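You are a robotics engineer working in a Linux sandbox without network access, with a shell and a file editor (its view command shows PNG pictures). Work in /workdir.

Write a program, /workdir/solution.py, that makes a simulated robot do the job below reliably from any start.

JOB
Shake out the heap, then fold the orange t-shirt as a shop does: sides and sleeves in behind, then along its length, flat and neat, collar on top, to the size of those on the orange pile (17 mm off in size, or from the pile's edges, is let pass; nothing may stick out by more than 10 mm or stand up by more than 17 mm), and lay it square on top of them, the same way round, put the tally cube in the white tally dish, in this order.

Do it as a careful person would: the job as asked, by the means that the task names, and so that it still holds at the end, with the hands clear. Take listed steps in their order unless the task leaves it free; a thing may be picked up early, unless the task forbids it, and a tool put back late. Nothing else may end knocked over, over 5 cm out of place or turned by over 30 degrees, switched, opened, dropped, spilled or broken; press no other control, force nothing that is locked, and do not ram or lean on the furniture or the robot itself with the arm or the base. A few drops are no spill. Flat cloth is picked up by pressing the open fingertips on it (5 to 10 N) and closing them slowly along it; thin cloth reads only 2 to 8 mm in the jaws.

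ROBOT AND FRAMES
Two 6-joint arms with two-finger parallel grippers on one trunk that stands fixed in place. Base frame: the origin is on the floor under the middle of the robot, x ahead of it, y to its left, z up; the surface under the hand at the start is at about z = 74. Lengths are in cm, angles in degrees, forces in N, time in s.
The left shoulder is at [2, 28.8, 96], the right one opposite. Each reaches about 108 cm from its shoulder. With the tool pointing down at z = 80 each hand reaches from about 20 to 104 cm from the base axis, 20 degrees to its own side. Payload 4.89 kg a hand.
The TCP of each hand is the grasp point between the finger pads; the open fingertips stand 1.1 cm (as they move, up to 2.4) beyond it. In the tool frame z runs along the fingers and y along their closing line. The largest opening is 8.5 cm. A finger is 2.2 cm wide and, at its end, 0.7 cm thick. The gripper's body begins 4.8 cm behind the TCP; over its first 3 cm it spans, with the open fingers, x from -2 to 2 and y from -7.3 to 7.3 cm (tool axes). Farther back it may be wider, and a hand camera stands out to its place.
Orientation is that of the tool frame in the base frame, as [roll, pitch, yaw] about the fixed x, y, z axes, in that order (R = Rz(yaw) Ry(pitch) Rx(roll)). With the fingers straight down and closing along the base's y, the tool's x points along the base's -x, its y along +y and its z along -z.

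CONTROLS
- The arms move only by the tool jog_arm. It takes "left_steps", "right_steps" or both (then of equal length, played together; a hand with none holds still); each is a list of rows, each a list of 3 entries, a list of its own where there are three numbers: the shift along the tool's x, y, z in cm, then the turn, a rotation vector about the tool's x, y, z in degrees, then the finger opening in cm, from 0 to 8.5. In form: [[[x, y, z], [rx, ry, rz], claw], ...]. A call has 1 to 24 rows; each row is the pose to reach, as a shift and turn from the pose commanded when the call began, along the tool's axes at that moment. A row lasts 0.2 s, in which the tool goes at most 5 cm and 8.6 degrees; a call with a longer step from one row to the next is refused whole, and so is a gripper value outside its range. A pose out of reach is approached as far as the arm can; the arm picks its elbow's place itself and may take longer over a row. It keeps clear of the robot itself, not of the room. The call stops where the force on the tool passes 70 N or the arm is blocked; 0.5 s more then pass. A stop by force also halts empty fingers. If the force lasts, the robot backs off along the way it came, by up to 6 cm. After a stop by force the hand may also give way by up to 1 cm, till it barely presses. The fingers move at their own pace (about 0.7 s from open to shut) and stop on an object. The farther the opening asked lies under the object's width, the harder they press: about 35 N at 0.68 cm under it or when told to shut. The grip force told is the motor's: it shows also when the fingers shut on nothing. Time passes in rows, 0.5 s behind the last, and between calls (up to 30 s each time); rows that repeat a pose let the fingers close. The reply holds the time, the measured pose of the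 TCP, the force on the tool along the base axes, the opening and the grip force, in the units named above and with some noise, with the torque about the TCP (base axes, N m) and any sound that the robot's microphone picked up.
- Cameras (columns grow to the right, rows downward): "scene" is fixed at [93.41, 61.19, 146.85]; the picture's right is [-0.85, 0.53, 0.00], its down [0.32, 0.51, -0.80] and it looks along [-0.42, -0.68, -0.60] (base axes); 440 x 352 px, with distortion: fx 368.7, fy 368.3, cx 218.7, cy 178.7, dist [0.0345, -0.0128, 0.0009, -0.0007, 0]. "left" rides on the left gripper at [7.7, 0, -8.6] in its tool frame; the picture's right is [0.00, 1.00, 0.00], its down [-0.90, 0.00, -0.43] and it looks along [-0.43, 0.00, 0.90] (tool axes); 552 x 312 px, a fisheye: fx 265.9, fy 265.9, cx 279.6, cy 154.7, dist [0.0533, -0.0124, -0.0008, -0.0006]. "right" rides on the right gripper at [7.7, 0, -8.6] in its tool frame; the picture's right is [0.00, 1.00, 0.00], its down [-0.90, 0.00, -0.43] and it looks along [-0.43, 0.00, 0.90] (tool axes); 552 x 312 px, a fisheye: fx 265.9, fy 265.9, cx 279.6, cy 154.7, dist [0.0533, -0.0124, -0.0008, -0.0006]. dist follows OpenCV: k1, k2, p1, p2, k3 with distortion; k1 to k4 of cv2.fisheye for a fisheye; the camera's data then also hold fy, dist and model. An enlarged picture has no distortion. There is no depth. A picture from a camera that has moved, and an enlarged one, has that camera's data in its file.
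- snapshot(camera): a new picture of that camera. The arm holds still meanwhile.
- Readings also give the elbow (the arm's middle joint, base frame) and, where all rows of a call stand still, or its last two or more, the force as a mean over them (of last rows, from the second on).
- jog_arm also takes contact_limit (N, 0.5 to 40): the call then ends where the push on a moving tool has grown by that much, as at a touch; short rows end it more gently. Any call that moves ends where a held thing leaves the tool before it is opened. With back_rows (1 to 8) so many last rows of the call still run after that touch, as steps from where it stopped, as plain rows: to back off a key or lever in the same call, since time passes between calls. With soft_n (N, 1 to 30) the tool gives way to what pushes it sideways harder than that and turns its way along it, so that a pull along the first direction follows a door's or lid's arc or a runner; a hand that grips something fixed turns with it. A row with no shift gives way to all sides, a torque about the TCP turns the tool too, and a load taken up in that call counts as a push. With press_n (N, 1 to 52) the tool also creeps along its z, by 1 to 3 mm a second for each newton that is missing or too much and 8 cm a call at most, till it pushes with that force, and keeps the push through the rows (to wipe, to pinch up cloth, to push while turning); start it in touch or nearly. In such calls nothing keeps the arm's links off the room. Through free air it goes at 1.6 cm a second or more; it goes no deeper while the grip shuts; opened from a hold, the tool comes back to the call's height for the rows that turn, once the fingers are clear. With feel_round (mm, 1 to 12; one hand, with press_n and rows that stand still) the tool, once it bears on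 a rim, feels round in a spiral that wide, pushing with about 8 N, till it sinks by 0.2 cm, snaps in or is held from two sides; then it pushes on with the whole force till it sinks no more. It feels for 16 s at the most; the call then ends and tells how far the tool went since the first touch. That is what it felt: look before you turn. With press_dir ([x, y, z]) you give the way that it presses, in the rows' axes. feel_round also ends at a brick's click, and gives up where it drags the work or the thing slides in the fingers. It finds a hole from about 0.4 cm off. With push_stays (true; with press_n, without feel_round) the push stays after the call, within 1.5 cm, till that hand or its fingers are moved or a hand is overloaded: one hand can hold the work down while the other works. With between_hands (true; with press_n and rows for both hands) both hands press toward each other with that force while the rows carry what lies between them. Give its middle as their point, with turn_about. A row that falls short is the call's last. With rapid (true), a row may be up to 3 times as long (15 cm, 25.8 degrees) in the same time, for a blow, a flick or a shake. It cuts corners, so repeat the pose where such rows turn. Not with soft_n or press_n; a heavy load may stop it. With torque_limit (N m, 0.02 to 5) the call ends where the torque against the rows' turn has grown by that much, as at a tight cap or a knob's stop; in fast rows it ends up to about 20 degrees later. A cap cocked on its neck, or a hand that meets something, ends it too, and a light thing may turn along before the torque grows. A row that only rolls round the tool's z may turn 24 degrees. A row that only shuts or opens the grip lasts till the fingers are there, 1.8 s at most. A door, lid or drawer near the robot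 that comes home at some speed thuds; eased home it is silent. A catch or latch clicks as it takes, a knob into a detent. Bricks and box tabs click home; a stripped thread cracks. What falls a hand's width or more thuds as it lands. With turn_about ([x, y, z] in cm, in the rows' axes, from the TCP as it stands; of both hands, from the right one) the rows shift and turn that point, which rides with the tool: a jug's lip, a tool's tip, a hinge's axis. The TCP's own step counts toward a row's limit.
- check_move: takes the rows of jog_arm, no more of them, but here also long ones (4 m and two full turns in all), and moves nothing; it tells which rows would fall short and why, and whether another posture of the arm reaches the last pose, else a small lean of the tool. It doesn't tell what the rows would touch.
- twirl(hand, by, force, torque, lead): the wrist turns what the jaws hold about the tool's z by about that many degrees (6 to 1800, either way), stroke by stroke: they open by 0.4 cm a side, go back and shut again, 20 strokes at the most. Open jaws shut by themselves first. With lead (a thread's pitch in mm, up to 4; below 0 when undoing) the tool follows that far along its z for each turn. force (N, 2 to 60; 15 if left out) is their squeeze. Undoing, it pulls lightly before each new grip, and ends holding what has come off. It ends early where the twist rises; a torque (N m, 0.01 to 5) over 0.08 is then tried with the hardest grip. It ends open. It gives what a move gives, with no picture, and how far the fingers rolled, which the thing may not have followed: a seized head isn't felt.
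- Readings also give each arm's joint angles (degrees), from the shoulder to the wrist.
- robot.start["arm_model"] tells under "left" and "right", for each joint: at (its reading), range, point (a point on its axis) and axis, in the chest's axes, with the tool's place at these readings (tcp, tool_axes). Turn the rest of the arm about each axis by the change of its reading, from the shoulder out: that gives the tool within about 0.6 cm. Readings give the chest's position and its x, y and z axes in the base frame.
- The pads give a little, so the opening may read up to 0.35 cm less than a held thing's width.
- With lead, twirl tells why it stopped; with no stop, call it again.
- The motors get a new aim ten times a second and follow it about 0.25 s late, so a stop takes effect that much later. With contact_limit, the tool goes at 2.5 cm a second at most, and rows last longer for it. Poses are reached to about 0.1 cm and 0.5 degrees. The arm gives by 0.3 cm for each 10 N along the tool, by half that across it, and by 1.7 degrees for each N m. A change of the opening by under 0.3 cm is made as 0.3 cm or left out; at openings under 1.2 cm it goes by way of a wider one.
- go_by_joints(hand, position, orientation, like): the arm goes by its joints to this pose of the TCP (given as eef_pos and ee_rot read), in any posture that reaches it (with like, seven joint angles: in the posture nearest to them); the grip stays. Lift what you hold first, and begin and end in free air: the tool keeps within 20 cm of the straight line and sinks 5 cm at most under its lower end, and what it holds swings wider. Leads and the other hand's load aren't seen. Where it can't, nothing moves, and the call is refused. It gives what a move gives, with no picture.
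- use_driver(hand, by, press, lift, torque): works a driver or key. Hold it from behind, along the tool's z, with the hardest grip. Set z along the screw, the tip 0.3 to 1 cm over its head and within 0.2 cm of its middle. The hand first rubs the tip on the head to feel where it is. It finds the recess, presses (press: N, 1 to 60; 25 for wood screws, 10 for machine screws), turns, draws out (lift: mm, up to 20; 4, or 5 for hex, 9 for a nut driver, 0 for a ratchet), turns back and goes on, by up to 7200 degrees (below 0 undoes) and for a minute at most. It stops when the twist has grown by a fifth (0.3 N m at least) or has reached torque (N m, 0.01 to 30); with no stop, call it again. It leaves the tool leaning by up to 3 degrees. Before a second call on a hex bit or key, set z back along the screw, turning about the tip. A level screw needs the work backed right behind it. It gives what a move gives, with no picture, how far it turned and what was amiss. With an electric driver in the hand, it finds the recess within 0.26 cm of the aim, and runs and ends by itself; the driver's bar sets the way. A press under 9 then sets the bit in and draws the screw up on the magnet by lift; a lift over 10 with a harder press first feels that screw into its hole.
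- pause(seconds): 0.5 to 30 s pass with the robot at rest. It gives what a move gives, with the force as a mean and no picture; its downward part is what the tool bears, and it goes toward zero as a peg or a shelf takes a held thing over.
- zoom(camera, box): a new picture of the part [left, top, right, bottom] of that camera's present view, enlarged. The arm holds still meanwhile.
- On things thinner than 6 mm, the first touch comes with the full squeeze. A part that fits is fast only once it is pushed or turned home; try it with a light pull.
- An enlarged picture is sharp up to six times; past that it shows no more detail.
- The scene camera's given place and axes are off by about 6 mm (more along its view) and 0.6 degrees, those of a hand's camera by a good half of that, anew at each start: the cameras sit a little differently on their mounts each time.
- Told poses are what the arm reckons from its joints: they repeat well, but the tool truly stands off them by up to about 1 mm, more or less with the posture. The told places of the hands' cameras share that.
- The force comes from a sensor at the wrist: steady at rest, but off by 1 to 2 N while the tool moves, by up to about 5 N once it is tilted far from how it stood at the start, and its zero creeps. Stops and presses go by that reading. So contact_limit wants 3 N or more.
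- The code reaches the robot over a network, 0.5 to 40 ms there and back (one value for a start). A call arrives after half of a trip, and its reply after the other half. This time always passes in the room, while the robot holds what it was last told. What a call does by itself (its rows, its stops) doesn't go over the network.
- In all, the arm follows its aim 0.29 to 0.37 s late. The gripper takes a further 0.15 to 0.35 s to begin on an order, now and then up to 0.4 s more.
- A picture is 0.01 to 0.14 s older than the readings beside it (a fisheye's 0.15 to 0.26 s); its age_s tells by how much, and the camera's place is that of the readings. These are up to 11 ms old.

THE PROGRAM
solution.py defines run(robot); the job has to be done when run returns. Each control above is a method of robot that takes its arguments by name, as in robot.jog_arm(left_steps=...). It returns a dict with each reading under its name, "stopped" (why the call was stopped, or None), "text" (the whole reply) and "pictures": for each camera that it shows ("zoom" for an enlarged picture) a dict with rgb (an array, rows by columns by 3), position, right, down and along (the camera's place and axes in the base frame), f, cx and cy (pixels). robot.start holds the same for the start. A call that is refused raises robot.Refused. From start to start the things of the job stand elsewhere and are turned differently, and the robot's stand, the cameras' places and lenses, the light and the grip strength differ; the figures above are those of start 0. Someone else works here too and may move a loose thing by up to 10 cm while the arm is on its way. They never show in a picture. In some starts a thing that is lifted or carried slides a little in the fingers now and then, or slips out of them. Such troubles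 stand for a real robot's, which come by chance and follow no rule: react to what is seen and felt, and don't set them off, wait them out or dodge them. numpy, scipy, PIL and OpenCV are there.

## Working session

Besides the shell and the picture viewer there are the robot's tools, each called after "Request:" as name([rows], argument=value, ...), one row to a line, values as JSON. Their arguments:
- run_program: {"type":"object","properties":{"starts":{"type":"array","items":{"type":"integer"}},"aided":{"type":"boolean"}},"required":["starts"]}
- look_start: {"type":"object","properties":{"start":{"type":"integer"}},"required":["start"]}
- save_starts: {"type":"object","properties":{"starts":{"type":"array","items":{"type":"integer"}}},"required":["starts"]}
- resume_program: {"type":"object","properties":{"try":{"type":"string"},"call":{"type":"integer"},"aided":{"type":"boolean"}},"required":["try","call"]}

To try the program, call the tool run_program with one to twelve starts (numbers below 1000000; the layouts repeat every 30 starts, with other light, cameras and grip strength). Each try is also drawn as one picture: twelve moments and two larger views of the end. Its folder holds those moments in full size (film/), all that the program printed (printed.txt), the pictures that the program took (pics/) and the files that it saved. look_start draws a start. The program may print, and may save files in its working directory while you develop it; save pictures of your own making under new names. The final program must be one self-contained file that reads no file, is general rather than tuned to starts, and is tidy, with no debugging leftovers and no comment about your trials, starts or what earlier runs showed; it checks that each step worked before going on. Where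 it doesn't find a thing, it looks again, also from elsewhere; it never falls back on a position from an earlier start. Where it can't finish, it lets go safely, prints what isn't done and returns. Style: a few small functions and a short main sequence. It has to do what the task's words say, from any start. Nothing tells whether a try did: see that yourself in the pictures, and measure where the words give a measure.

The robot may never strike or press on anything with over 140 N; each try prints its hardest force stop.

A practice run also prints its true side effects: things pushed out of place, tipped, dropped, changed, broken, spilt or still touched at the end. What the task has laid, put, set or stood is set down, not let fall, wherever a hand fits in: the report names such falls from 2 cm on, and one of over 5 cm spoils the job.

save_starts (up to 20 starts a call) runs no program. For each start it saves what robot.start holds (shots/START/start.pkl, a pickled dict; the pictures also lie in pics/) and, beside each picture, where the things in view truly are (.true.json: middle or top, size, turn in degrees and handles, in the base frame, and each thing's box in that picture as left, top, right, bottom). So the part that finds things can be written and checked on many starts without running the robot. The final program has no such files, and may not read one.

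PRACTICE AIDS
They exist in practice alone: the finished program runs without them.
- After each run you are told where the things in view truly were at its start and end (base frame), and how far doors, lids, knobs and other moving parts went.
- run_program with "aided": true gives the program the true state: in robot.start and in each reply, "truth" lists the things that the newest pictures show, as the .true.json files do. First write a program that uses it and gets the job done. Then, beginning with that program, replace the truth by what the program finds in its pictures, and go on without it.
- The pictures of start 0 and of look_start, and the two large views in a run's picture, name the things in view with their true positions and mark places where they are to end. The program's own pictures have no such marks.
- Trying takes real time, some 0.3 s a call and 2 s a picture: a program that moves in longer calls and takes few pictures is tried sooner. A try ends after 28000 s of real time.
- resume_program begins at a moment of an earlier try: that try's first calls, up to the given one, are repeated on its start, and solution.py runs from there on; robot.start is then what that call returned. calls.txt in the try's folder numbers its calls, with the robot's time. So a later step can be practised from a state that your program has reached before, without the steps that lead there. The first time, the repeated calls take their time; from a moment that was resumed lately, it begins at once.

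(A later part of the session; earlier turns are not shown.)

View /workdir/runs/021_start26/film.png

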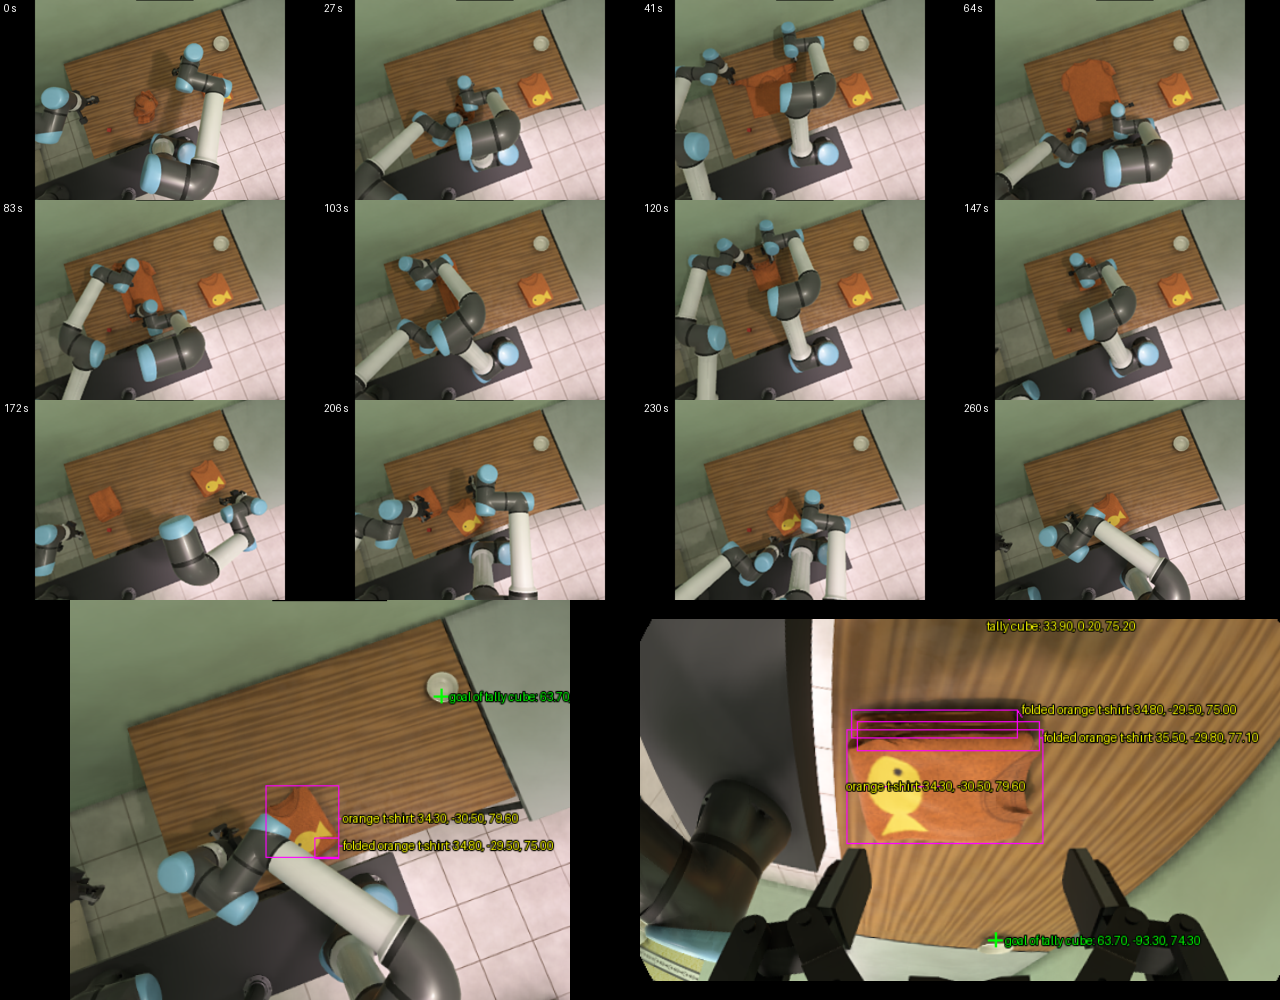

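```bash
cd /workdir/dev; ls; wc -l motion.py sight.py hem.py hands.py job.py spy.py; cat b.sh; cat motion.py
```

```text
acts.py
b.sh
base.py
cal.py
cal2.py
core.py
devhooks.py
e1.py
e2.py
e3.py
e4.py
e5.py
e6.py
e7.py
edit.py
ev.py
ev2.py
exp.py
exp0.py
hands.py
hands_v1.py
hands_v2.py
hem.py
hemv.py
job.py
job_v1.py
job_v2.py
lay.py
lf.py
log.txt
lt.py
lt2.py
mk.sh
mkvar.py
mock.py
mont.py
motion.py
plan_test.py
probe.py
pt2.py
rel.py
sh2.py
sheet.py
sight.py
spy.py
stereo.py
survey_test.py
t.py
tables.pkl
top.py
tv.py
var.py
vis.py
  155 motion.py
  120 sight.py
   41 hem.py
  170 hands.py
  363 job.py
   45 spy.py
  894 total
#!/bin/bash
cd /workdir/dev; cat motion.py sight.py hem.py hands.py job.py "$@" spy.py > /workdir/solution.py; python3 -m pyflakes /workdir/solution.py 2>/dev/null | head
from collections import namedtuple

import numpy as np
import cv2
from scipy import ndimage, optimize
from scipy.spatial.transform import Rotation

TABLE = 74.0
PILE = 4.2
HANDS = ('left', 'right')
SIDE = {'left': 1.0, 'right': -1.0}
BASE = {'left': np.array([6.0, 42.0]), 'right': np.array([6.0, -42.0])}
TIP = 2.3
UP = np.eye(7)[2]
Box = namedtuple('Box', 'middle up length width')


def unit(v):
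    v = np.asarray(v, float)
    return v / max(np.linalg.norm(v), 1e-9)


def heading(deg):
    return np.array([np.cos(np.radians(deg)), np.sin(np.radians(deg))])


def angle(v):
    return np.degrees(np.arctan2(v[1], v[0]))


def left_of(v):
    return np.array([-v[1], v[0]])


def wrap(deg, about=0.0, period=360.0):
    return (deg - about + period / 2) % period - period / 2 + about


def pose(xy, height, yaw=0.0, lean=(0.0, 0.0), grip=0.0):
    return np.array([xy[0], xy[1], height, yaw, lean[0], lean[1], grip], float)


def frame(p):
    c, s = heading(p[3])
    axes = cv2.Rodrigues(np.radians([p[5], -p[4], 0.0]))[0] @ [[-c, -s, 0], [-s, c, 0], [0, 0, -1.0]]
    return np.array([p[0], p[1], TABLE + p[2]]) - TIP * axes[:, 2], axes


def read_pose(hand, reading):
    axes = Rotation.from_euler('xyz', reading[hand + '_ee_rot'], degrees=True).as_matrix()
    tip = np.array(reading[hand + '_eef_pos']) + TIP * axes[:, 2]
    lean = unit(axes[:2, 2]) * np.degrees(np.arccos(min(1.0, -axes[2, 2])))
    level = Rotation.from_rotvec([-lean[1], lean[0], 0], degrees=True).as_matrix() @ axes
    yaw = wrap(angle(-level[:2, 0]), -SIDE[hand] * reading[hand + '_joint angles'][0])
    return pose(tip, tip[2] - TABLE, yaw, lean, np.clip(reading[hand + '_width'], 0, 8.5))


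def spare_reach(hand, p):
    """How far the arm is from being stretched out, and from meeting its own base."""
    tcp, axes = frame(p)
    z = axes[:, 2]
    wrist = tcp - 24.2 * z - [*BASE[hand], 96.0]
    rho = max(np.hypot(wrist[0], wrist[1]), 13.4)
    ax, ay = left_of(heading(angle(wrist) + SIDE[hand] * np.degrees(np.arcsin(13.3 / rho))))
    link = unit([-z[2] * ay, z[2] * ax, z[0] * ay - z[1] * ax])
    return (81.7 - np.linalg.norm(wrist + 13.3 * SIDE[hand] * np.array([ax, ay, 0.0]) - 10.0 * link),
            rho - np.interp(wrist[2], (17, 25), (26.7, 18.5)))


def within_reach(hand, p, way=None, spare=2.0):
    """The pose, leaning as much more as the arm needs to get there; along `way` if one is given."""
    far, near = spare_reach(hand, p)
    if min(far, near) >= spare:
        return p
    out = unit(p[:2] - BASE[hand]) * np.sign(near - far)
    step = np.zeros(7)
    step[4:6] = out if way is None else way * np.sign(way @ out)
    leans = np.arange(0.0, 76.0, 7.5)
    room = np.array([min(spare_reach(hand, p + k * step)) for k in leans])
    best = room.argmax() + 1
    return p + np.interp(spare, room[:best], leans[:best]) * step


def lean_needed(hand, p, way=None):
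    p = within_reach(hand, p, way)
    return np.linalg.norm(p[4:6]) if min(spare_reach(hand, p)) > 1.5 else 90.0


def stride(a, b, speed, turn):
    (p, r), (q, s) = frame(a), frame(b)
    turned = np.degrees(np.arccos(np.clip((np.trace(r.T @ s) - 1) / 2, -1, 1)))
    return max(np.linalg.norm(q - p) / speed, turned / turn)


class Arms:
    def __init__(self, robot):
        self.robot = robot
        self.reading = robot.start
        self.at = {h: read_pose(h, robot.start) for h in HANDS}
        for h in HANDS:
            if robot.start[h + '_gripper_force'] > 4 and robot.start[h + '_width'] < 2:
                self.at[h][6] = 0.0

    def rows(self, ways, speed, turn):
        rows = {h: [self.at[h]] for h in ways}
        for k in range(max(map(len, ways.values()))):
            goal = {h: within_reach(h, w[min(k, len(w) - 1)]) for h, w in ways.items()}
            count = max(1, *(int(np.ceil(max(stride(rows[h][-1], goal[h], speed, turn),
                                             abs(goal[h][3] - rows[h][-1][3]) / turn))) for h in ways))
            while True:
                leg = {h: [within_reach(h, p, spare=1.0) for p in np.linspace(rows[h][-1], goal[h], count + 1)[1:]] for h in ways}
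                if count > 60 or all(stride(a, b, speed, turn) < 1.02 for h in ways for a, b in zip(rows[h][-1:] + leg[h], leg[h])):
                    break
                count += 1 + count // 5
            for h in ways:
                rows[h] += [np.append(p[:6], goal[h][6]) for p in leg[h]]
        return {h: r[1:] for h, r in rows.items()}

    def steps(self, hand, rows):
        origin, axes = frame(self.at[hand])
        return [[(axes.T @ (tcp - origin)).tolist(), Rotation.from_matrix(axes.T @ turned).as_rotvec(degrees=True).tolist(), float(row[6])]
                for row, (tcp, turned) in zip(rows, map(frame, rows))]

    def can_go(self, ways):
        steps = {h + '_steps': self.steps(h, [within_reach(h, p) for p in poses]) for h, poses in ways.items()}
        return 'fall short' not in self.robot.check_move(**steps)['text']

    def move(self, ways, speed=4.8, **options):
        """Take the hands through their poses, in step; tells whether they got to the last."""
        rows = self.rows({h: np.atleast_2d(w) for h, w in ways.items()}, speed, 24.0 if options.get('rapid') else 8.2)
        for first in range(0, max(map(len, rows.values())), 24):
            part = {h: r[first:first + 24] for h, r in rows.items()}
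            self.reading = self.robot.jog_arm(**{h + '_steps': self.steps(h, r) for h, r in part.items()}, **options)
            told = {h: read_pose(h, self.reading) for h in part}
            short = self.reading['stopped'] or any(np.linalg.norm(told[h][:3] - r[-1][:3]) > 1.5 for h, r in part.items())
            self.at.update({h: np.append(told[h][:6], r[-1][6]) if short else r[-1] for h, r in part.items()})
            if short:
                return False
        return True

    def shifted(self, hand, xy=(0.0, 0.0), up=0.0, grip=None):
        p = self.at[hand] + [xy[0], xy[1], up, 0, 0, 0, 0]
        p[6] = p[6] if grip is None else grip
        return p

    def force(self, hand):
        return np.array(self.reading[hand + '_contact_force'])

    def width(self, hand):
        return self.reading[hand + '_width']

    def holds(self, hand):
        return self.at[hand][6] < self.width(hand) - 0.12
```

```bash
cd /workdir/dev; cat hands.py
```

```text
class Failed(Exception):
    pass


def check(ok, trouble):
    if not ok:
        raise Failed(trouble)


def other(hand):
    return 'right' if hand == 'left' else 'left'


def nearer(xy):
    return 'left' if xy[1] > 0 else 'right'


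def distance(hand, xy):
    return np.linalg.norm(xy - BASE[hand], axis=-1)


def risen(arms, hand, height=10.0):
    return arms.shifted(hand, up=max(0.0, height - arms.at[hand][2]))


def over(hand, centre, height):
    p = pose(np.asarray(centre) + [7.7, 0], height, grip=8.5)
    while spare_reach(hand, p)[0] < 2.0:
        p[:2] -= unit(p[:2] - BASE[hand])
    return p


def go_alone(arms, hand, poses, later=None):
    """Take one hand through its poses, after the other has made way for these and for a `later` place."""
    idle = other(hand)
    x, y = max((p[:2] for p in (arms.at[hand], poses[0], later) if p is not None), key=lambda xy: SIDE[idle] * xy[1])
    aside = pose((np.clip(x - 20, 38, 55), SIDE[idle] * np.clip(SIDE[idle] * y + 38, 10, 60)), 25, -45 * SIDE[idle], grip=4.0)
    for _ in range(2):
        if arms.move({hand: 2 * [risen(arms, hand, 14)] + poses, idle: [risen(arms, idle, 14), aside]}):
            return True
        for h in HANDS[::-1]:
            arms.move({h: arms.shifted(h, (0, 8 * SIDE[h]), 4)})
    return False


def go_together(arms, poses):
    arms.move({h: [risen(arms, h, 14)] + 3 * [poses[h]] for h in HANDS})


def picture(arms, hand, margin=90):
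    return arms.robot.zoom(camera=hand, box=[margin, 0, 560 - margin, 30])['pictures']['zoom']


def look(arms, centre, height, level, half):
    hand = nearer(centre)
    go_alone(arms, hand, 3 * [over(hand, centre, height)])
    return TopView([picture(arms, hand)], centre, half, level)


def pair(centre, height, span, deg, lean=0.0, grip=0.0, splay=0.0):
    n = left_of(heading(deg))
    return {h: pose(centre + SIDE[h] * span / 2 * n, height, deg - 90 * SIDE[h], lean * heading(deg) - splay * SIDE[h] * n, grip)
            for h in HANDS}


def way(start, up, span, steps, splay=0.0):
    """Poses of both hands, side by side, for steps of (distance along `up`, height, lean)."""
    pairs = [pair(start + u * up, height, span, angle(up), lean, splay=splay) for u, height, lean in steps]
    return {h: [p[h] for p in pairs] for h in HANDS}


def arc(start, end, height, lean):
    shift, poses = end - start[:2], []
    for t in (0.2, 0.4, 0.6, 0.8, 1.0):
        p = start.copy()
        p[:2] += shift * (0.5 * t + 0.25 * (1 - np.cos(np.pi * t)))
        p[2] += (height - start[2]) * t + 0.4 * np.linalg.norm(shift) * np.sin(np.pi * t)
        p[4:6] -= lean * t * unit(shift)
        poses.append(p)
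    return poses


def pinch(arms, spots, slide=np.zeros(2), thick=0.12):
    """Press the open fingertips on the cloth and close them while the hand slides along."""
    spots = {h: within_reach(h, p, heading(p[3]), 3.0) for h, p in spots.items()}
    low = {h: p + UP * 1.1 * np.sin(np.radians(np.linalg.norm(p[4:6]))) for h, p in spots.items()}
    for press in (6.0, 9.0, 12.0):
        check(arms.move({h: [p + UP * np.clip(arms.at[h][2], 8, 14), p + UP * 2.5] for h, p in low.items()}),
              'the hands did not get to the cloth')
        idle = {h: arms.force(h)[2] for h in low}
        arms.move(low, speed=1.5)
        ease = {h: np.clip(0.04 * (arms.force(h)[2] - idle[h] - press), -0.25, 0.6) for h in low}
        arms.move({h: [arms.shifted(h, up=ease[h]), arms.shifted(h, slide / 2, ease[h], 0.0)]
                   + 4 * [arms.shifted(h, slide, ease[h] + 0.05, 0.0)] for h in low})
        low = {h: p - 0.2 * UP for h, p in low.items() if arms.width(h) < thick}
        if not low:
            return
        arms.move({h: arms.shifted(h, -slide / 2, 0.5, p[6]) for h, p in low.items()})
    raise Failed('the fingers did not catch the cloth')


def carry(arms, ways, **options):
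    arrived = arms.move(ways, **options)
    check(all(map(arms.holds, ways)), 'the shirt slipped out of the fingers')
    return arrived


def parting(at, hand, away):
    apart = unit(at[hand][:2] - at[other(hand)][:2])
    return [at[hand] + [*(d * away + up / 2 * apart), up, 0, 0, 0, 0] for d, up in ((2.0, 0.7), (3.5, 3.0), (4.0, 7.0))]


def let_go(arms, away, hands=HANDS):
    arms.move({h: arms.shifted(h, up=0.2, grip=3.0) for h in hands})
    arms.move({h: parting(arms.at, h, away) for h in hands})


def empty_hands(arms):
    """Lower what the hands hold till it lies on something, let go and rise."""
    full = [h for h in HANDS if arms.holds(h)]
    if full:
        arms.move({h: arms.shifted(h, up=-arms.at[h][2] - 0.2) for h in full}, contact_limit=5)
        arms.move({h: arms.shifted(h, up=0.1, grip=3.7) for h in full})
        arms.move({h: arms.shifted(h, up=10) for h in full})


def slide(arms, start, end, yaw=0.0, turn=0.0):
    """Press the spread fingertips on the folded shirt and slide it over the table, turning it."""
    hand = nearer(start)
    first, last = within_reach(hand, pose(start, 0, yaw, grip=8.5)), within_reach(hand, pose(end, 0, yaw + turn, grip=8.5))
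    check(go_alone(arms, hand, [first + UP * 10, first + UP * 2.5], end), 'the hand did not get to the folded shirt')
    idle = arms.force(hand)[2]
    arms.move({hand: first}, speed=1.5)
    while arms.force(hand)[2] - idle < 11.5 and arms.at[hand][2] > -1.5:
        arms.move({hand: arms.shifted(hand, up=-0.2)})
    arms.move({hand: 2 * [last + UP * arms.at[hand][2]]})
    arms.move({hand: arms.shifted(hand, up=8)})


def pat(arms, box):
    """Press the top of a pile flat with the spread fingertips."""
    hand = nearer(box.middle)
    spots = [within_reach(hand, pose(moved(box, u, n).middle, PILE, angle(box.up), grip=8.5)) for u in (2, -2.5, -7) for n in (-2.3, 2.3)]
    if go_alone(arms, hand, [spots[0] + UP * 10, spots[0] + UP * 4]):
        for p in spots:
            arms.move({hand: [p + UP * 4, p + UP * 2.5, p, p + UP * 4]}, speed=2)
    arms.move({hand: arms.shifted(hand, up=8)})


def pushing(box, shift):
    """The hand and the poses that push a pile along one of its axes, with the spread fingertips low on the side of the lowest shirt,
    and how cramped that is for the arm."""
    ahead, length = unit(shift), np.linalg.norm(shift)
    side = box.middle - ahead * (1.2 + (abs(ahead @ box.up) * box.length + abs(ahead @ left_of(box.up)) * box.width) / 2)
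    hand, across = nearer(side + shift / 2), left_of(ahead)
    yaw = wrap(angle(ahead), angle(side - BASE[hand]))
    steps = [(-5, 14), (-3, 4), *[(k, -0.35) for k in np.linspace(-2.5, length, 2 + int(length / 4))], (length - 3, 1.5), (length - 5, 14)]
    ways = [[within_reach(hand, pose(side + off * across + k * ahead, height, yaw, 20 * ahead, 8.5)) for k, height in steps] for off in (0, 2.5, -2.5)]
    cramp = [round(max(abs(p[4:6] @ across) + max(0, 6 - spare_reach(hand, p)[1]) for p in poses[2:-2])) for poses in ways]
    return hand, [p + UP * 0.08 * abs(p[4:6] @ across) for p in ways[np.argmin(cramp)]], min(cramp)


def push(arms, box, shift):
    hand, poses, _ = pushing(box, shift)
    check(go_alone(arms, hand, poses[:2], poses[-3]), 'the hand did not get to the pile')
    pushed, back = arms.move({hand: poses[2:-2]}), -unit(shift)
    arms.move({hand: poses[-2:] if pushed else [arms.shifted(hand, 3 * back, 2), arms.shifted(hand, 5 * back, 14)]})
    check(pushed, 'the pile does not slide')
```

```bash
cd /workdir/dev; cat job.py
```

```text
class Room:
    """Where the things on the table were last seen; `spot` (middle of the hem) and `up` (toward the collar) tell where to fold."""

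    def __init__(self, arms):
        self.arms, self.places, self.pushes = arms, {}, []
        self.table = self.pile = self.spot = self.up = None
        self.survey('table', 'pile', 'shirt', 'cube', 'dish')

    def survey(self, *names):
        for x, y in ((60, 44), (50, 22), (66, 60)):
            go_together(self.arms, {h: over(h, (x, y * SIDE[h]), 45) for h in HANDS})
            pictures = [picture(self.arms, h, 50) for h in HANDS]
            low, high = (TopView(pictures, (65, 0), np.array([55, 115]), level, 0.3) for level in (1.2, 3.5))
            table = find_table(low) if 'table' in names else self.table
            pile = find_pile(high) if 'pile' in names else self.pile
            if table is None or pile is None:
                continue
            found = dict(table=table.T, pile=pile, shirt=find_shirt(low, pile), cube=find_cube(low, table), dish=find_dish(low))
            if all(found[name] is not None for name in names):
                self.table, self.pile = table, pile
                return self.places.update({name: found[name][0] for name in names})
        raise Failed('could not find the ' + ' or '.join(names))

    def see(self, name, find, height, level, half, near=4.0):
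        """Look straight down on a thing. `find` gives its middle first; what it gives is handed on."""
        for _ in range(4):
            centre = self.places[name]
            found = find(look(self.arms, centre, height, level, half))
            if found is None:
                self.survey(name)
                continue
            self.places[name] = found[0]
            if np.linalg.norm(found[0] - centre) < near:
                return found
        raise Failed(f'the {name} is not in view')

    def see_shirt(self, level=0.4):
        return self.see('shirt', lambda view: find_shirt(view, self.pile), 36, level, 36, 7)[1:]

    def see_pile(self, level=PILE):
        self.pile = self.see('pile', find_pile, 32, level, 28)
        return self.pile

    def see_cube(self):
        return self.see('cube', lambda view: find_cube(view, self.table), 16, 2.0, 16)

    def see_dish(self):
        return self.see('dish', find_dish, 20, 2.5, 20)[0]


def gap(box, xy):
    offset = xy - box.middle
    return np.maximum(abs(offset @ box.up) - box.length / 2, abs(offset @ left_of(box.up)) - box.width / 2)


def moved(box, along, across):
    return box._replace(middle=box.middle + along * box.up + across * left_of(box.up))


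def corners(box, steps=(-1, 1)):
    return np.array([moved(box, a * box.length / 2, b * box.width / 2).middle for a in steps for b in steps])


def free_spot(room, pile):
    """Cost, middle of the hem and direction of the best place to fold: on the table, in reach, and clear of things."""
    hems = np.stack(np.meshgrid(*(np.arange(a, b) for a, b in room.table.T)), -1).reshape(-1, 2)
    things = [(p, 4.0) for p in corners(pile, (-1, 0, 1))] + [(room.places['cube'], 6.0), (room.places['dish'], 9.0)]
    best = []
    for deg in range(-30, 31, 5):
        up = heading(deg)
        cost = 0.02 * abs(deg) + 0.02 * np.linalg.norm(hems - [40, 0], axis=1)
        for hand in HANDS:
            at = lambda u, out: hems + u * up + SIDE[hand] * out * left_of(up)
            for u, out, reach in ((35, 22, 88), (41, 14, 90), (33, -3, 88), (39, 7, 88), (2, -15, 86)):
                cost += np.maximum(distance(hand, at(u, out)) - reach, 0) ** 2 / 20
            for u, out in ((0, 17), (37, 25), (52, 15)):
                cost += 5 * np.maximum(np.maximum(room.table[0] + 2.5 - at(u, out), at(u, out) - room.table[1] + 2.5), 0).sum(1) ** 2
            cost += np.maximum(36 - at(0, 17)[:, 0], 0) ** 2 / 20
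        for thing, margin in things:
            u, n = (thing - hems) @ up, abs((thing - hems) @ left_of(up))
            clear = np.minimum(np.maximum(abs(u - 22) - 24, n - 17), np.maximum(abs(u - 33) - 9, n - 24))
            cost += np.maximum(margin - clear, 0) ** 2 + np.maximum(margin + 5 - clear, 0) ** 2 / 50
        best.append((cost.min(), deg, hems[cost.argmin()]))
    cost, deg, hem = min(best)
    return cost, hem, heading(deg)


def way_is_free(room, pile, along, across):
    boxes = [moved(pile, along * min(2 * t, 1), across * max(2 * t - 1, 0)) for t in np.linspace(0.1, 1, 10)]
    return all(gap(b, room.places['dish']) > 7.5 and gap(b, room.places['cube']) > 4
               and np.all((corners(b) > room.table[0]) & (corners(b) < room.table[1])) for b in boxes)


def move_pile(arms, room, along, across):
    for leg in ((along, 0), (0, across)):
        if any(leg):
            goal = moved(room.pile, *leg).middle
            push(arms, room.pile, goal - room.pile.middle)
            room.places['pile'] = goal
            room.pushes.append(leg)
            check(np.linalg.norm(room.see_pile().middle - goal) < 4, 'the pile did not follow the push')


def make_room(arms, room):
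    """Choose where to fold; a pile that stands in the only place both hands reach is pushed aside for the while."""
    pile = room.pile
    shifts = [(0, 0)] + [(a, b) for a in (0, -10) for b in (-10, -15, -20) if way_is_free(room, pile, a, b)]
    shift = min(shifts, key=lambda s: free_spot(room, moved(pile, *s))[0] + 6 * np.count_nonzero(s))
    move_pile(arms, room, *shift)
    _, room.spot, room.up = free_spot(room, room.pile)


def unmoved(arms, hand, view, mask):
    """How well what the hand sees right under it agrees with an earlier view."""
    now = TopView([picture(arms, hand)], arms.at[hand][:2], 5)
    return np.mean((now.orange | now.print) == view.sample(mask.astype(float), now.xy).round())


def heap_ends(arms, room):
    """Where the hands are to pinch the two ends of the heap; one that is too far for its hand is drawn nearer by the other."""
    for _ in range(5):
        view, shirt = room.see_shirt()
        left, right = far_ends(view.outline(shirt), room.up if view.area(shirt) > 900 else np.zeros(2))
        across = unit(left - right)
        spots = {'left': pose(left - 2.3 * across, 0, angle(across) - 158, grip=3.5),
                 'right': pose(right + 1.6 * across, 0, angle(across) - 121, grip=3.5)}
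        far = [h for h, p in spots.items() if lean_needed(h, p, heading(p[3])) > 40]
        if not far:
            go_together(arms, {h: within_reach(h, p, heading(p[3]), 3.0) + 10 * UP for h, p in spots.items()})
            if min(unmoved(arms, h, view, shirt) for h in HANDS) > 0.72:
                return spots
            continue
        hand, end = other(far[0]), spots[far[0]]
        shift = SIDE[far[0]] * across * np.clip(distance(far[0], end[:2]) - 80, 10, 30)
        go_alone(arms, hand, [end + 14 * UP], end[:2] + shift)
        pinch(arms, {hand: end})
        carry(arms, {hand: [arms.shifted(hand, up=1), arms.shifted(hand, shift, 1)]}, speed=3)
        let_go(arms, unit(shift), [hand])
        room.places['shirt'] = room.places['shirt'] + 0.8 * shift
    raise Failed('the heap is out of reach')


def shake_out(arms, room):
    spots = heap_ends(arms, room)
    pinch(arms, spots)
    span = min(np.linalg.norm(spots['left'][:2] - spots['right'][:2]) + 4, 44.0)
    hang = lambda span, *steps: way(room.spot, room.up, span, steps)
    room.places['shirt'] = room.spot + 21 * room.up
    carry(arms, {h: [arms.shifted(h, up=8), arms.shifted(h, up=20)] + p for h, p in hang(span, (5, 33, 0), (-3, 37, 0)).items()})
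    taut = not carry(arms, hang(45, (-3, 37, 0)), contact_limit=5)
    span = np.linalg.norm(arms.at['left'][:2] - arms.at['right'][:2]) - 2 * taut
    carry(arms, hang(span - 1, *[(-3, height, 0) for height in (33, 40, 33, 40, 35, 35)]), speed=14, rapid=True)
    carry(arms, hang(span, (-3, 30, 0), (0, 26, 0), (9, 19, 0), (22, 9, -10), (33, 3, -20), (35, 1.2, -20)), speed=4)
    let_go(arms, room.up)


def lay_flat(arms, room, view, shirt):
    """Hang the shirt by the corners of its hem and lay it down again, collar first."""
    hem, up, misfit = fit_hem(view, shirt, room.up)
    check(misfit < 1.0, 'the hem does not lie open')
    left, right = hem_corners(view, shirt, hem, up)
    up, span = -left_of(unit(left - right)), np.linalg.norm(left - right) - 3.2
    pinch(arms, pair((left + right) / 2 + 0.5 * up, 0, span, angle(up), grip=3.5), 1.7 * up)
    hang = lambda *steps: way(room.spot, room.up, span + 0.2, steps)
    room.places['shirt'] = room.spot + 22 * room.up
    carry(arms, hang((13, 12, 0), *4 * [(47, 45, 45)]), speed=4)
    carry(arms, hang((47, 42, 45), (33, 35, 35), (5.5, 3, 25), (2.5, 1.2, 25)), speed=4)
    let_go(arms, -room.up)


def spread(arms, room):
    for _ in range(4):
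        view, shirt = room.see_shirt()
        body = fit_body(view, shirt, *fit_hem(view, shirt, room.up)[:2], 22)
        if body.length > 40.5 and 31.2 < body.width < 34.5 and view.area(shirt & view.print) < 3:
            return view, shirt, body
        lay_flat(arms, room, view, shirt)
    raise Failed('the shirt does not lie flat')


def fold_side(arms, room, view, shirt, body, hand):
    """`hand` takes the sleeve on its side and the other the corner of the hem; both carry them over to the back."""
    out = SIDE[hand] * left_of(body.up)
    u, n = np.array([body.up, out]) @ (view.xy[shirt] - body.middle).T
    along = u[(u > 20) & (n > n[u > 20].max() - 2)].mean()
    corner = hem_corners(view, shirt, body.middle, body.up)[HANDS.index(hand)]
    spots = {hand: body.middle + along * body.up + (n[abs(u - along) < 1].max() - 1.6) * out, other(hand): corner + 1.6 * body.up - 1.2 * out}
    pinch(arms, {h: pose(p, 0, angle(body.up), grip=3.5) for h, p in spots.items()}, -1.7 * out)
    half, ends = room.pile.width / 2 + 0.4, {}
    for h, level, bulge in ((hand, 30, 0.25), (other(hand), 8, 0.65)):
        excess = -n[abs(u - level) < 2].min() - half
        crease = half - bulge - (np.clip(excess, -0.7, 0.7) if excess < 3 else 0.0)
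        ends[h] = spots[h] - (2 * ((spots[h] - body.middle) @ out - crease) - 1.9) * out
    carry(arms, {h: arc(arms.at[h], ends[h], 1.5, 25) for h in HANDS}, speed=3)
    let_go(arms, -out)


def fold_length(arms, room, strip):
    pinch(arms, pair(strip.middle + 1.4 * strip.up, 0.1, strip.width - 4.5, angle(strip.up), grip=4.0, splay=10), 1.9 * strip.up)
    shift = 2 * (strip.length - room.pile.length - 4.6)
    carry(arms, {h: arc(arms.at[h], arms.at[h][:2] + shift * strip.up, 2.5, 20) for h in HANDS}, speed=3)
    let_go(arms, strip.up)
    room.places['shirt'] = strip.middle + (strip.length - 11) * strip.up


def see_packet(room, up):
    view, shirt = room.see_shirt(1.5)
    packet = fit_box(view.outline(shirt), up)
    check(abs(packet.length - room.pile.length) < 2.5 and abs(packet.width - room.pile.width - 1) < 2.5 and squareness(view, shirt) > 0.8,
          'the shirt is not folded to the size of the pile')
    return packet


def fold(arms, room):
    view, shirt, body = spread(arms, room)
    for hand in HANDS:
        fold_side(arms, room, view, shirt, body, hand)
        view, shirt = room.see_shirt()
    strip = fit_body(view, shirt, body.middle, body.up, 35)
    check(abs(strip.width - room.pile.width - 1) < 2.5, 'the sides are not folded in to the width of the pile')
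    fold_length(arms, room, strip)
    return see_packet(room, strip.up)


def laying(pile, packet):
    """The way of both hands that lays the shirt, hanging by its fold, on the pile, collar first."""
    steps = [(20, 25, 0), (20, 19, 0), (13, 14.5, 0), (3, 3.9, 4), (0, 1.9, 5)]
    return way(moved(pile, 2.3 - packet.length / 2, 0).middle, pile.up, packet.width - 3.7, [(u, PILE + h, lean) for u, h, lean in steps], 15)


def can_lay(arms, pile, packet):
    ways = laying(pile, packet)
    ends = {h: poses[-1] for h, poses in ways.items()}
    return (all(lean_needed(h, p) < 47 for h in HANDS for p in ways[h])
            and arms.can_go({h: ways[h] + parting(ends, h, -pile.up) for h in HANDS}))


def shift_into_reach(arms, room, packet):
    """The shortest push, along and across the pile, after which both hands can lay the shirt on it."""
    pile = room.pile
    go_together(arms, pair(room.spot + 10 * room.up, 29, 24, 0, grip=4.5, splay=15))
    for along, across in sorted(((a, b) for a in (0, 10) for b in (0, *range(6, 60, 3))), key=sum):
        slack = 2.0 if along or across else 0.0
        cramped = across and pushing(moved(pile, along, 0), across * left_of(pile.up))[2]
        if slack and (cramped or not way_is_free(room, pile, along, across)):
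            continue
        if can_lay(arms, moved(pile, along - slack * bool(along), across - slack), packet):
            return along, across
    raise Failed('the pile is out of reach')


def bring_pile_into_reach(arms, room, packet):
    room.see_pile()
    for _ in range(3):
        shift = shift_into_reach(arms, room, packet)
        if not any(shift):
            return
        move_pile(arms, room, *shift)
    raise Failed('the pile is out of reach')


def turn_round(arms, room, packet, pile):
    """Spin the folded shirt on the table, so that its fold comes to the far side and it lies well to the left of `pile`."""
    start, goal = packet.middle, room.spot + 18 * room.up
    goal[1] = max(goal[1], pile.middle[1] + 28)
    if distance(nearer(start), start) > 86:
        slide(arms, start, goal, angle(packet.up), 0)
        start = goal
    slide(arms, start, goal, angle(packet.up) - 90, 190)
    room.places['shirt'] = goal


def stack(arms, room, packet):
    turn_round(arms, room, packet, moved(room.pile, *shift_into_reach(arms, room, packet)))
    bring_pile_into_reach(arms, room, packet)
    packet = see_packet(room, packet.up)
    ways, edge = laying(room.pile, packet), moved(packet, packet.length / 2 - 1.3, 0).middle
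    pinch(arms, pair(edge, 0.2, packet.width - 4.0, angle(packet.up), -6, 4.5, 15), -2.0 * packet.up, 0.42)
    carry(arms, way(edge, packet.up, packet.width - 3.7, [(-5, 7, 0), (-15, 19, 0), (-17, 28, 0)], 15), speed=4)
    check(carry(arms, {h: 3 * poses[:1] for h, poses in ways.items()}, speed=4) and carry(arms, ways, speed=3), 'the hands did not get to the pile')
    let_go(arms, -room.pile.up)
    pat(arms, room.pile)


def overhang(arms, pile):
    view = look(arms, pile.middle, 32, PILE + 1, 28)
    whole = min(view.cloths(), key=lambda m: np.linalg.norm(view.middle(m) - pile.middle))
    return gap(pile, view.outline(whole)).max()


def put_pile_back(arms, room, home):
    for along, _ in 2 * room.pushes[::-1]:
        axis = room.pile.up if along else left_of(room.pile.up)
        shift = ((home.middle - room.pile.middle) @ axis) * axis
        if np.linalg.norm(shift) > 2.5:
            push(arms, room.pile, shift)
            room.places['pile'] = room.pile.middle + shift
            room.see_pile(PILE + 1)
    check(not room.pushes or np.linalg.norm(home.middle - room.pile.middle) < 4.5, 'the pile is not back in its place')


def round_pile(pile, start, goal):
    """The way for a thing carried low from start to goal, past the far side of the pile."""
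    left, right = (moved(pile, 17.5, side * 15.5).middle for side in (1, -1))
    for route in ([start, goal], [start, right, goal], [start, left, goal]):
        if all(gap(pile, np.linspace(a, b, 40)).min() > min(5.5, gap(pile, a), gap(pile, b)) - 0.1 for a, b in zip(route, route[1:])):
            return route
    return [start, left, right, goal]


def move_cube(arms, room, place, deg):
    """Carry the cube into the dish or, with a hand that does not reach the dish, to where the other one can take it."""
    last = nearer(room.places['dish'])
    hand = last if distance(last, place) < 86 or distance(last, place) < distance(other(last), place) else other(last)
    yaw = wrap(deg, angle(place - BASE[hand]), 90)
    at = lambda xy, height, grip=0.0: pose(xy, height, yaw, grip=grip)
    goal = room.places['dish'] if hand == last else room.spot + 12 * room.up
    go_alone(arms, hand, [at(place, 14, 6.0), at(place, 4.5, 6.0)], goal)
    floor = 1.0 if np.linalg.norm(place - room.places['dish']) < 5 else 0.3
    if arms.move({hand: at(place, floor, 6.0)}, contact_limit=6):
        arms.move({hand: 3 * [at(place, floor)]})
    if not 2.0 < arms.width(hand) < 3.0:
        return arms.move({hand: [arms.shifted(hand, grip=6.0), arms.shifted(hand, up=8, grip=6.0)]})
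    arms.move({hand: [at(xy, 4.7) for xy in round_pile(room.pile, place, goal)] + [at(goal, 4.7)]}, speed=3)
    room.places['cube'] = arms.at[hand][:2]
    empty_hands(arms)


def tally(arms, room):
    for _ in range(8):
        dish = room.see_dish()
        place, deg = room.see_cube()
        if np.linalg.norm(place - dish) < 3.0:
            return
        move_cube(arms, room, place, deg)
    raise Failed('the cube is not in the dish')


def fold_and_stack(arms, room):
    for attempts_left in (2, 1, 0):
        try:
            shake_out(arms, room)
            return stack(arms, room, fold(arms, room))
        except Failed as trouble:
            check(attempts_left, trouble)
            print('Starting again:', trouble)
            empty_hands(arms)


def run(robot):
    arms = Arms(robot)
    try:
        room = Room(arms)
        home = room.see_pile()
        make_room(arms, room)
        fold_and_stack(arms, room)
        overhang(arms, room.pile)
        put_pile_back(arms, room, home)
        tally(arms, room)
    except Failed as trouble:
        print('Not finished:', trouble)
    empty_hands(arms)
    arms.move({h: risen(arms, h, 25) for h in HANDS})
```

```bash
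cd /workdir/dev; cat sight.py hem.py spy.py
```

```text
class TopView:
    """Pictures redrawn as a map of the level `height` above the table, with colours taken relative to the wood."""

    def __init__(self, pictures, centre, half, height=0.4, cell=0.15):
        self.origin, self.cell = np.asarray(centre, float) - half, cell
        self.xy = self.origin + cell * np.moveaxis(np.indices((np.ones(2) * 2 * half / cell).astype(int)), 0, -1)
        nearest = np.argmin([np.linalg.norm(self.xy - p['position'][:2], axis=-1) for p in pictures], axis=0)
        self.red, self.yellow, self.light = np.choose(nearest, [self.colours(p, height) for p in pictures])
        self.orange = ndimage.binary_opening((self.red > 0.125) & (self.light > -2.0), iterations=round(0.3 / cell))
        self.print = ndimage.binary_opening((self.red < -0.06) & (self.yellow > 0.2), iterations=round(0.3 / cell))

    def colours(self, picture, height):
        r, g, b = np.log(np.moveaxis(cv2.GaussianBlur(picture['rgb'].astype(np.float32), (0, 0), 1.0) + 4, -1, 0))
        brown = (r - b > 0.5) & (r - g > 0.13)
        counts, edges = np.histogram((r - g)[brown], 45, (0.1, 1.0))
        counts = ndimage.gaussian_filter1d(counts.astype(float), 1.5)
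        peak = np.flatnonzero((counts == ndimage.maximum_filter1d(counts, 9)) & (counts >= 0.2 * counts.max()))[0]
        wood = brown & (abs(r - g - edges[peak] - 0.01) < 0.05)
        ray = np.dstack([self.xy, np.full(self.xy.shape[:2], TABLE + height)]) - picture['position']
        scale = picture['f'] / np.maximum(ray @ picture['along'], 1e-3)
        u, v = ray @ picture['right'] * scale + picture['cx'], ray @ picture['down'] * scale + picture['cy']
        return [cv2.remap(c - (np.median(c[wood]) if wood.any() else 1.0), np.float32(u), np.float32(v), cv2.INTER_LINEAR, borderValue=-3.0)
                for c in (r - g, g - b, g)]

    def area(self, mask):
        return mask.sum() * self.cell ** 2

    def middle(self, mask):
        return self.xy[mask].mean(0)

    def blobs(self, mask, least, most=np.inf):
        labels, _ = ndimage.label(mask)
        areas = np.bincount(labels.ravel()) * self.cell ** 2
        return [ndimage.binary_fill_holes(labels == k) for k in range(1, len(areas)) if least < areas[k] < most]

    def outline(self, mask):
        contours, _ = cv2.findContours(mask.astype(np.uint8), cv2.RETR_EXTERNAL, cv2.CHAIN_APPROX_NONE)
        return self.origin + self.cell * max(contours, key=len)[:, 0, ::-1]

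    def sample(self, image, xy):
        return ndimage.map_coordinates(image, np.moveaxis((xy - self.origin) / self.cell, -1, 0), order=1, mode='nearest')

    def depth(self, mask):
        return (ndimage.distance_transform_edt(mask) - ndimage.distance_transform_edt(~mask)) * self.cell

    def cloths(self, where=True):
        return self.blobs(ndimage.binary_closing(self.orange | self.print, iterations=2) & where, 150)


def find_table(view):
    wood = (view.red > -0.1) & (view.yellow > -0.35)
    top = max(view.blobs(ndimage.binary_opening(wood, iterations=4), 500), key=np.sum, default=None)
    if top is None:
        return None
    xs, ys = view.xy[top.sum(1) > 0.5 * top.sum(1).max(), 0, 0], view.xy[0, top.sum(0) > 0.5 * top.sum(0).max(), 1]
    return np.array([[xs.min(), ys.min()], [xs.max(), ys.max()]])


def find_cube(view, table):
    spots = [m for m in view.blobs(view.orange & (view.red > 0.28), 2.5, 25)
             if np.all(abs(view.middle(m) - table.mean(0)) < np.ptp(table, axis=0) / 2)
             and np.median(view.red[ndimage.binary_dilation(m, iterations=round(2 / view.cell)) & ~m]) < 0.12]
    if not spots:
        return None
    cube = max(spots, key=lambda m: view.red[m].mean())
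    return view.middle(cube), cv2.minAreaRect(view.outline(cube).astype(np.float32))[2]


def find_dish(view, radius=5.5):
    pale = ((view.red < -0.13) & (view.yellow < -0.2) & (view.light > -0.4)).astype(np.float32)
    wood = (abs(view.red) < 0.1).astype(np.float32)
    steps = np.arange(-round(9 / view.cell), round(9 / view.cell) + 1) * view.cell
    r = np.hypot(*np.meshgrid(steps, steps))
    disc, ring = np.float32(r < radius), np.float32((r > radius) & (r < radius + 3))
    score = cv2.filter2D(pale, -1, disc / disc.sum()) + cv2.filter2D(wood, -1, ring / ring.sum())
    return (view.xy[np.unravel_index(score.argmax(), score.shape)], radius) if score.max() > 1.4 else None


def fit_box(outline, up):
    """Middle, lengthwise direction, length and width of a folded shirt; its sides give the direction."""
    up = heading(wrap(cv2.minAreaRect(outline.astype(np.float32))[2], angle(up), 90))
    for _ in range(2):
        u, n = outline @ up, outline @ left_of(up)
        u, n = u - (u.max() + u.min()) / 2, n - (n.max() + n.min()) / 2
        sides = [(abs(u) < 0.7 * u.max()) & (s * n > 0.5 * n.max()) for s in (1, -1)]
        up = unit(up + np.mean([np.polyfit(u[side], n[side], 1)[0] for side in sides]) * left_of(up))
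    u, n = outline @ up, outline @ left_of(up)
    left, right = (np.median(n[side]) for side in sides)
    low, high = np.percentile(u, [3, 99])
    return Box((low + high) / 2 * up + (left + right) / 2 * left_of(up), up, high - low, left - right)


def squareness(view, mask):
    return view.area(mask) / np.prod(cv2.minAreaRect(view.outline(mask).astype(np.float32))[1])


def find_pile(view):
    piles = [m for m in view.cloths() if view.area(m & view.print) > 35 and squareness(view, m) > 0.8 and view.area(m) < 750]
    if not piles:
        return None
    pile = max(piles, key=lambda m: squareness(view, m))
    return fit_box(view.outline(pile), view.middle(pile) - view.middle(pile & view.print))


def find_shirt(view, pile):
    offset = view.xy - pile.middle
    on_pile = (abs(offset @ pile.up) < pile.length / 2 + 2) & (abs(offset @ left_of(pile.up)) < pile.width / 2 + 2)
    shirt = max(view.cloths(~on_pile), key=np.sum, default=None)
    return None if shirt is None else (view.middle(shirt), view, shirt)


def far_ends(outline, ignored):
    """The two points that lie farthest apart, left one first, not counting the way along `ignored`."""
    hull = cv2.convexHull(outline.astype(np.float32))[:, 0]
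    flat = hull - np.outer(hull @ ignored, ignored)
    gaps = np.linalg.norm(flat[:, None] - flat, axis=-1)
    ends = hull[list(np.unravel_index(gaps.argmax(), gaps.shape))].astype(float)
    return ends[np.argsort(-ends[:, 1])]


def fit_hem(view, mask, up=(1, 0), width=32.0, depth=18.0):
    inside = view.depth(mask)
    along, across = np.linspace(0, depth, 10), np.linspace(-width / 2, width / 2, 17)
    edge = np.vstack([np.c_[0 * across, across], np.c_[along, 0 * along + width / 2], np.c_[along, 0 * along - width / 2]])
    normal = np.vstack([[(1, 0)] * 17, [(0, -1)] * 10, [(0, 1)] * 10])

    def misfit(middle, deg):
        axes = np.array([heading(deg), left_of(heading(deg))])
        on = view.sample(inside, middle[..., None, :] + edge @ axes)
        within = view.sample(inside, middle[..., None, :] + (edge + 2 * normal) @ axes)
        beyond = view.sample(inside, middle[..., None, :] + (edge - 3 * normal) @ axes)
        return (np.minimum(np.abs(on), 3) + np.clip(-within, 0, 3) + 2 * np.clip(beyond + 0.5, 0, 3)).mean(-1)

    outline = view.outline(mask)[::6]
    turns = angle(up) + np.arange(-50.0, 51, 5)
    table = np.array([misfit(outline, deg) for deg in turns])
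    turn, spot = np.unravel_index(table.argmin(), table.shape)
    start = np.append(outline[spot], turns[turn])
    best = optimize.minimize(lambda p: misfit(p[:2], p[2]), start, method='Nelder-Mead',
                             options=dict(initial_simplex=np.vstack([start, start + np.diag([1.0, 1.0, 3.0])]), xatol=0.05, fatol=0.005))
    return best.x[:2], heading(best.x[2]), best.fun


def hem_corners(view, mask, middle, up):
    outline = view.outline(mask)
    outline = outline[(outline - middle) @ up < 10]
    return [outline[np.argmax(outline @ (s * left_of(up) - up))] for s in (1, -1)]


def fit_body(view, mask, hem, up, last):
    """The shirt as a box that starts at the middle of the hem; its sides up to `last` give direction and width."""
    u, n = np.array([up, left_of(up)]) @ (view.outline(mask) - hem).T
    steps = np.arange(4.0, min(last, u.max() - 2), 2.0)
    left, right = np.array([(n[abs(u - k) < 0.6].max(), n[abs(u - k) < 0.6].min()) for k in steps]).T
    slope, shift = np.polyfit(steps, (left + right) / 2, 1)
    hem, up = hem + shift * left_of(up), unit(up + slope * left_of(up))
    u, n = np.array([up, left_of(up)]) @ (view.outline(mask) - hem).T
    low = np.median(u[(abs(n) < 7) & (u < u.mean())])
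    return Box(hem + low * up, up, u[abs(n) < 8].max() - low, np.median(left - right))




import time, inspect, traceback, builtins
T0 = time.time()
def fmt(x):
    if isinstance(x, (np.ndarray, float)): return str(np.round(x, 2).tolist())
    if isinstance(x, tuple): return '(' + ' '.join(map(fmt, x)) + ')'
    return str(x)
def log(*a):
    with open('log.txt', 'a') as f: f.write(f'[{time.time()-T0:4.0f}] ' + ' '.join(map(fmt, a)) + '\n')
def print(*a):
    log('PRINT', *a); builtins.print(*a)
def where():
    return '/'.join([f.function for f in inspect.stack(0)[::-1] if f.frame.f_globals is globals() and f.function not in ('where', 'run', 'move', 'jog_arm', 'zoom', 'wrapped', '<lambda>', 'look', 'picture', 'go_alone', 'go_together', '<genexpr>', 'see', '<listcomp>', '__init__')])
class Spy:
    def __init__(s, robot): s.robot, s.start, s.Refused, s.n, s.z = robot, robot.start, robot.Refused, 0, 0
    def jog_arm(s, **k):
        L = s.robot.jog_arm(**k); s.n += 1
        log(f'#{s.n}', where(), 't', L['t'], *[f"{h[0]} {np.round(read_pose(h, L)[:6], 1).tolist()} F{L[h+'_contact_force']} w{L[h+'_width']}" for h in HANDS if h + '_steps' in k], 'STOP ' + L['stopped'] if L['stopped'] else '',
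            *['NOTE ' + x.replace('out of reach, approached as far as the arm can', 'OOR') for x in L['text'].split('\n') if 'reach' in x or 'clear' in x or 'sound' in x])
        return L
    def zoom(s, **k):
        L = s.robot.zoom(**k); s.n += 1
        log(f'#{s.n}', where(), 'ZOOM', s.z, *[str([t[q] for q in ('own_corners', 'neck', 'top_z', 'lies_open') + ('centre', 'corners') * ('overhang' in where() or 'put_pile' in where())]).replace(' ', '') for t in L.get('truth', []) if t['name'] == 'orange t-shirt'],
            *[(t['centre'], t['yaw']) for t in L.get('truth', []) if t['name'].startswith('folded') and 'pile' in where() + 'pile' * ('overhang' in where())])
        s.z += 1
        return L
    def __getattr__(s, name): return getattr(s.robot, name)
def spied(name):
    f = globals()[name]
    def wrapped(*a, **k):
        r = f(*a, **k); log('  =', name, *[x for x in (r if isinstance(r, tuple) else [r]) if not isinstance(x, TopView) and np.size(x) < 9]); return r
    globals()[name] = wrapped
for _n in SPIED if 'SPIED' in globals() else ('fit_box', 'fit_body', 'fit_hem', 'far_ends', 'find_cube', 'find_dish', 'overhang', 'shift_into_reach', 'unmoved'):
    if _n in globals(): spied(_n)
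_run = run
def run(robot):
    try: _run(Spy(robot))
    except Exception: log('CRASH', traceback.format_exc()); builtins.print('CRASH')
_tally = tally
def stereo(arms, room):
    for d in (-6, 6): look(arms, room.pile.middle + [0, d], 24, PILE, 10)
def tally(arms, room):
    if room.pushes: overhang(arms, room.pile)
    _tally(arms, room)
```

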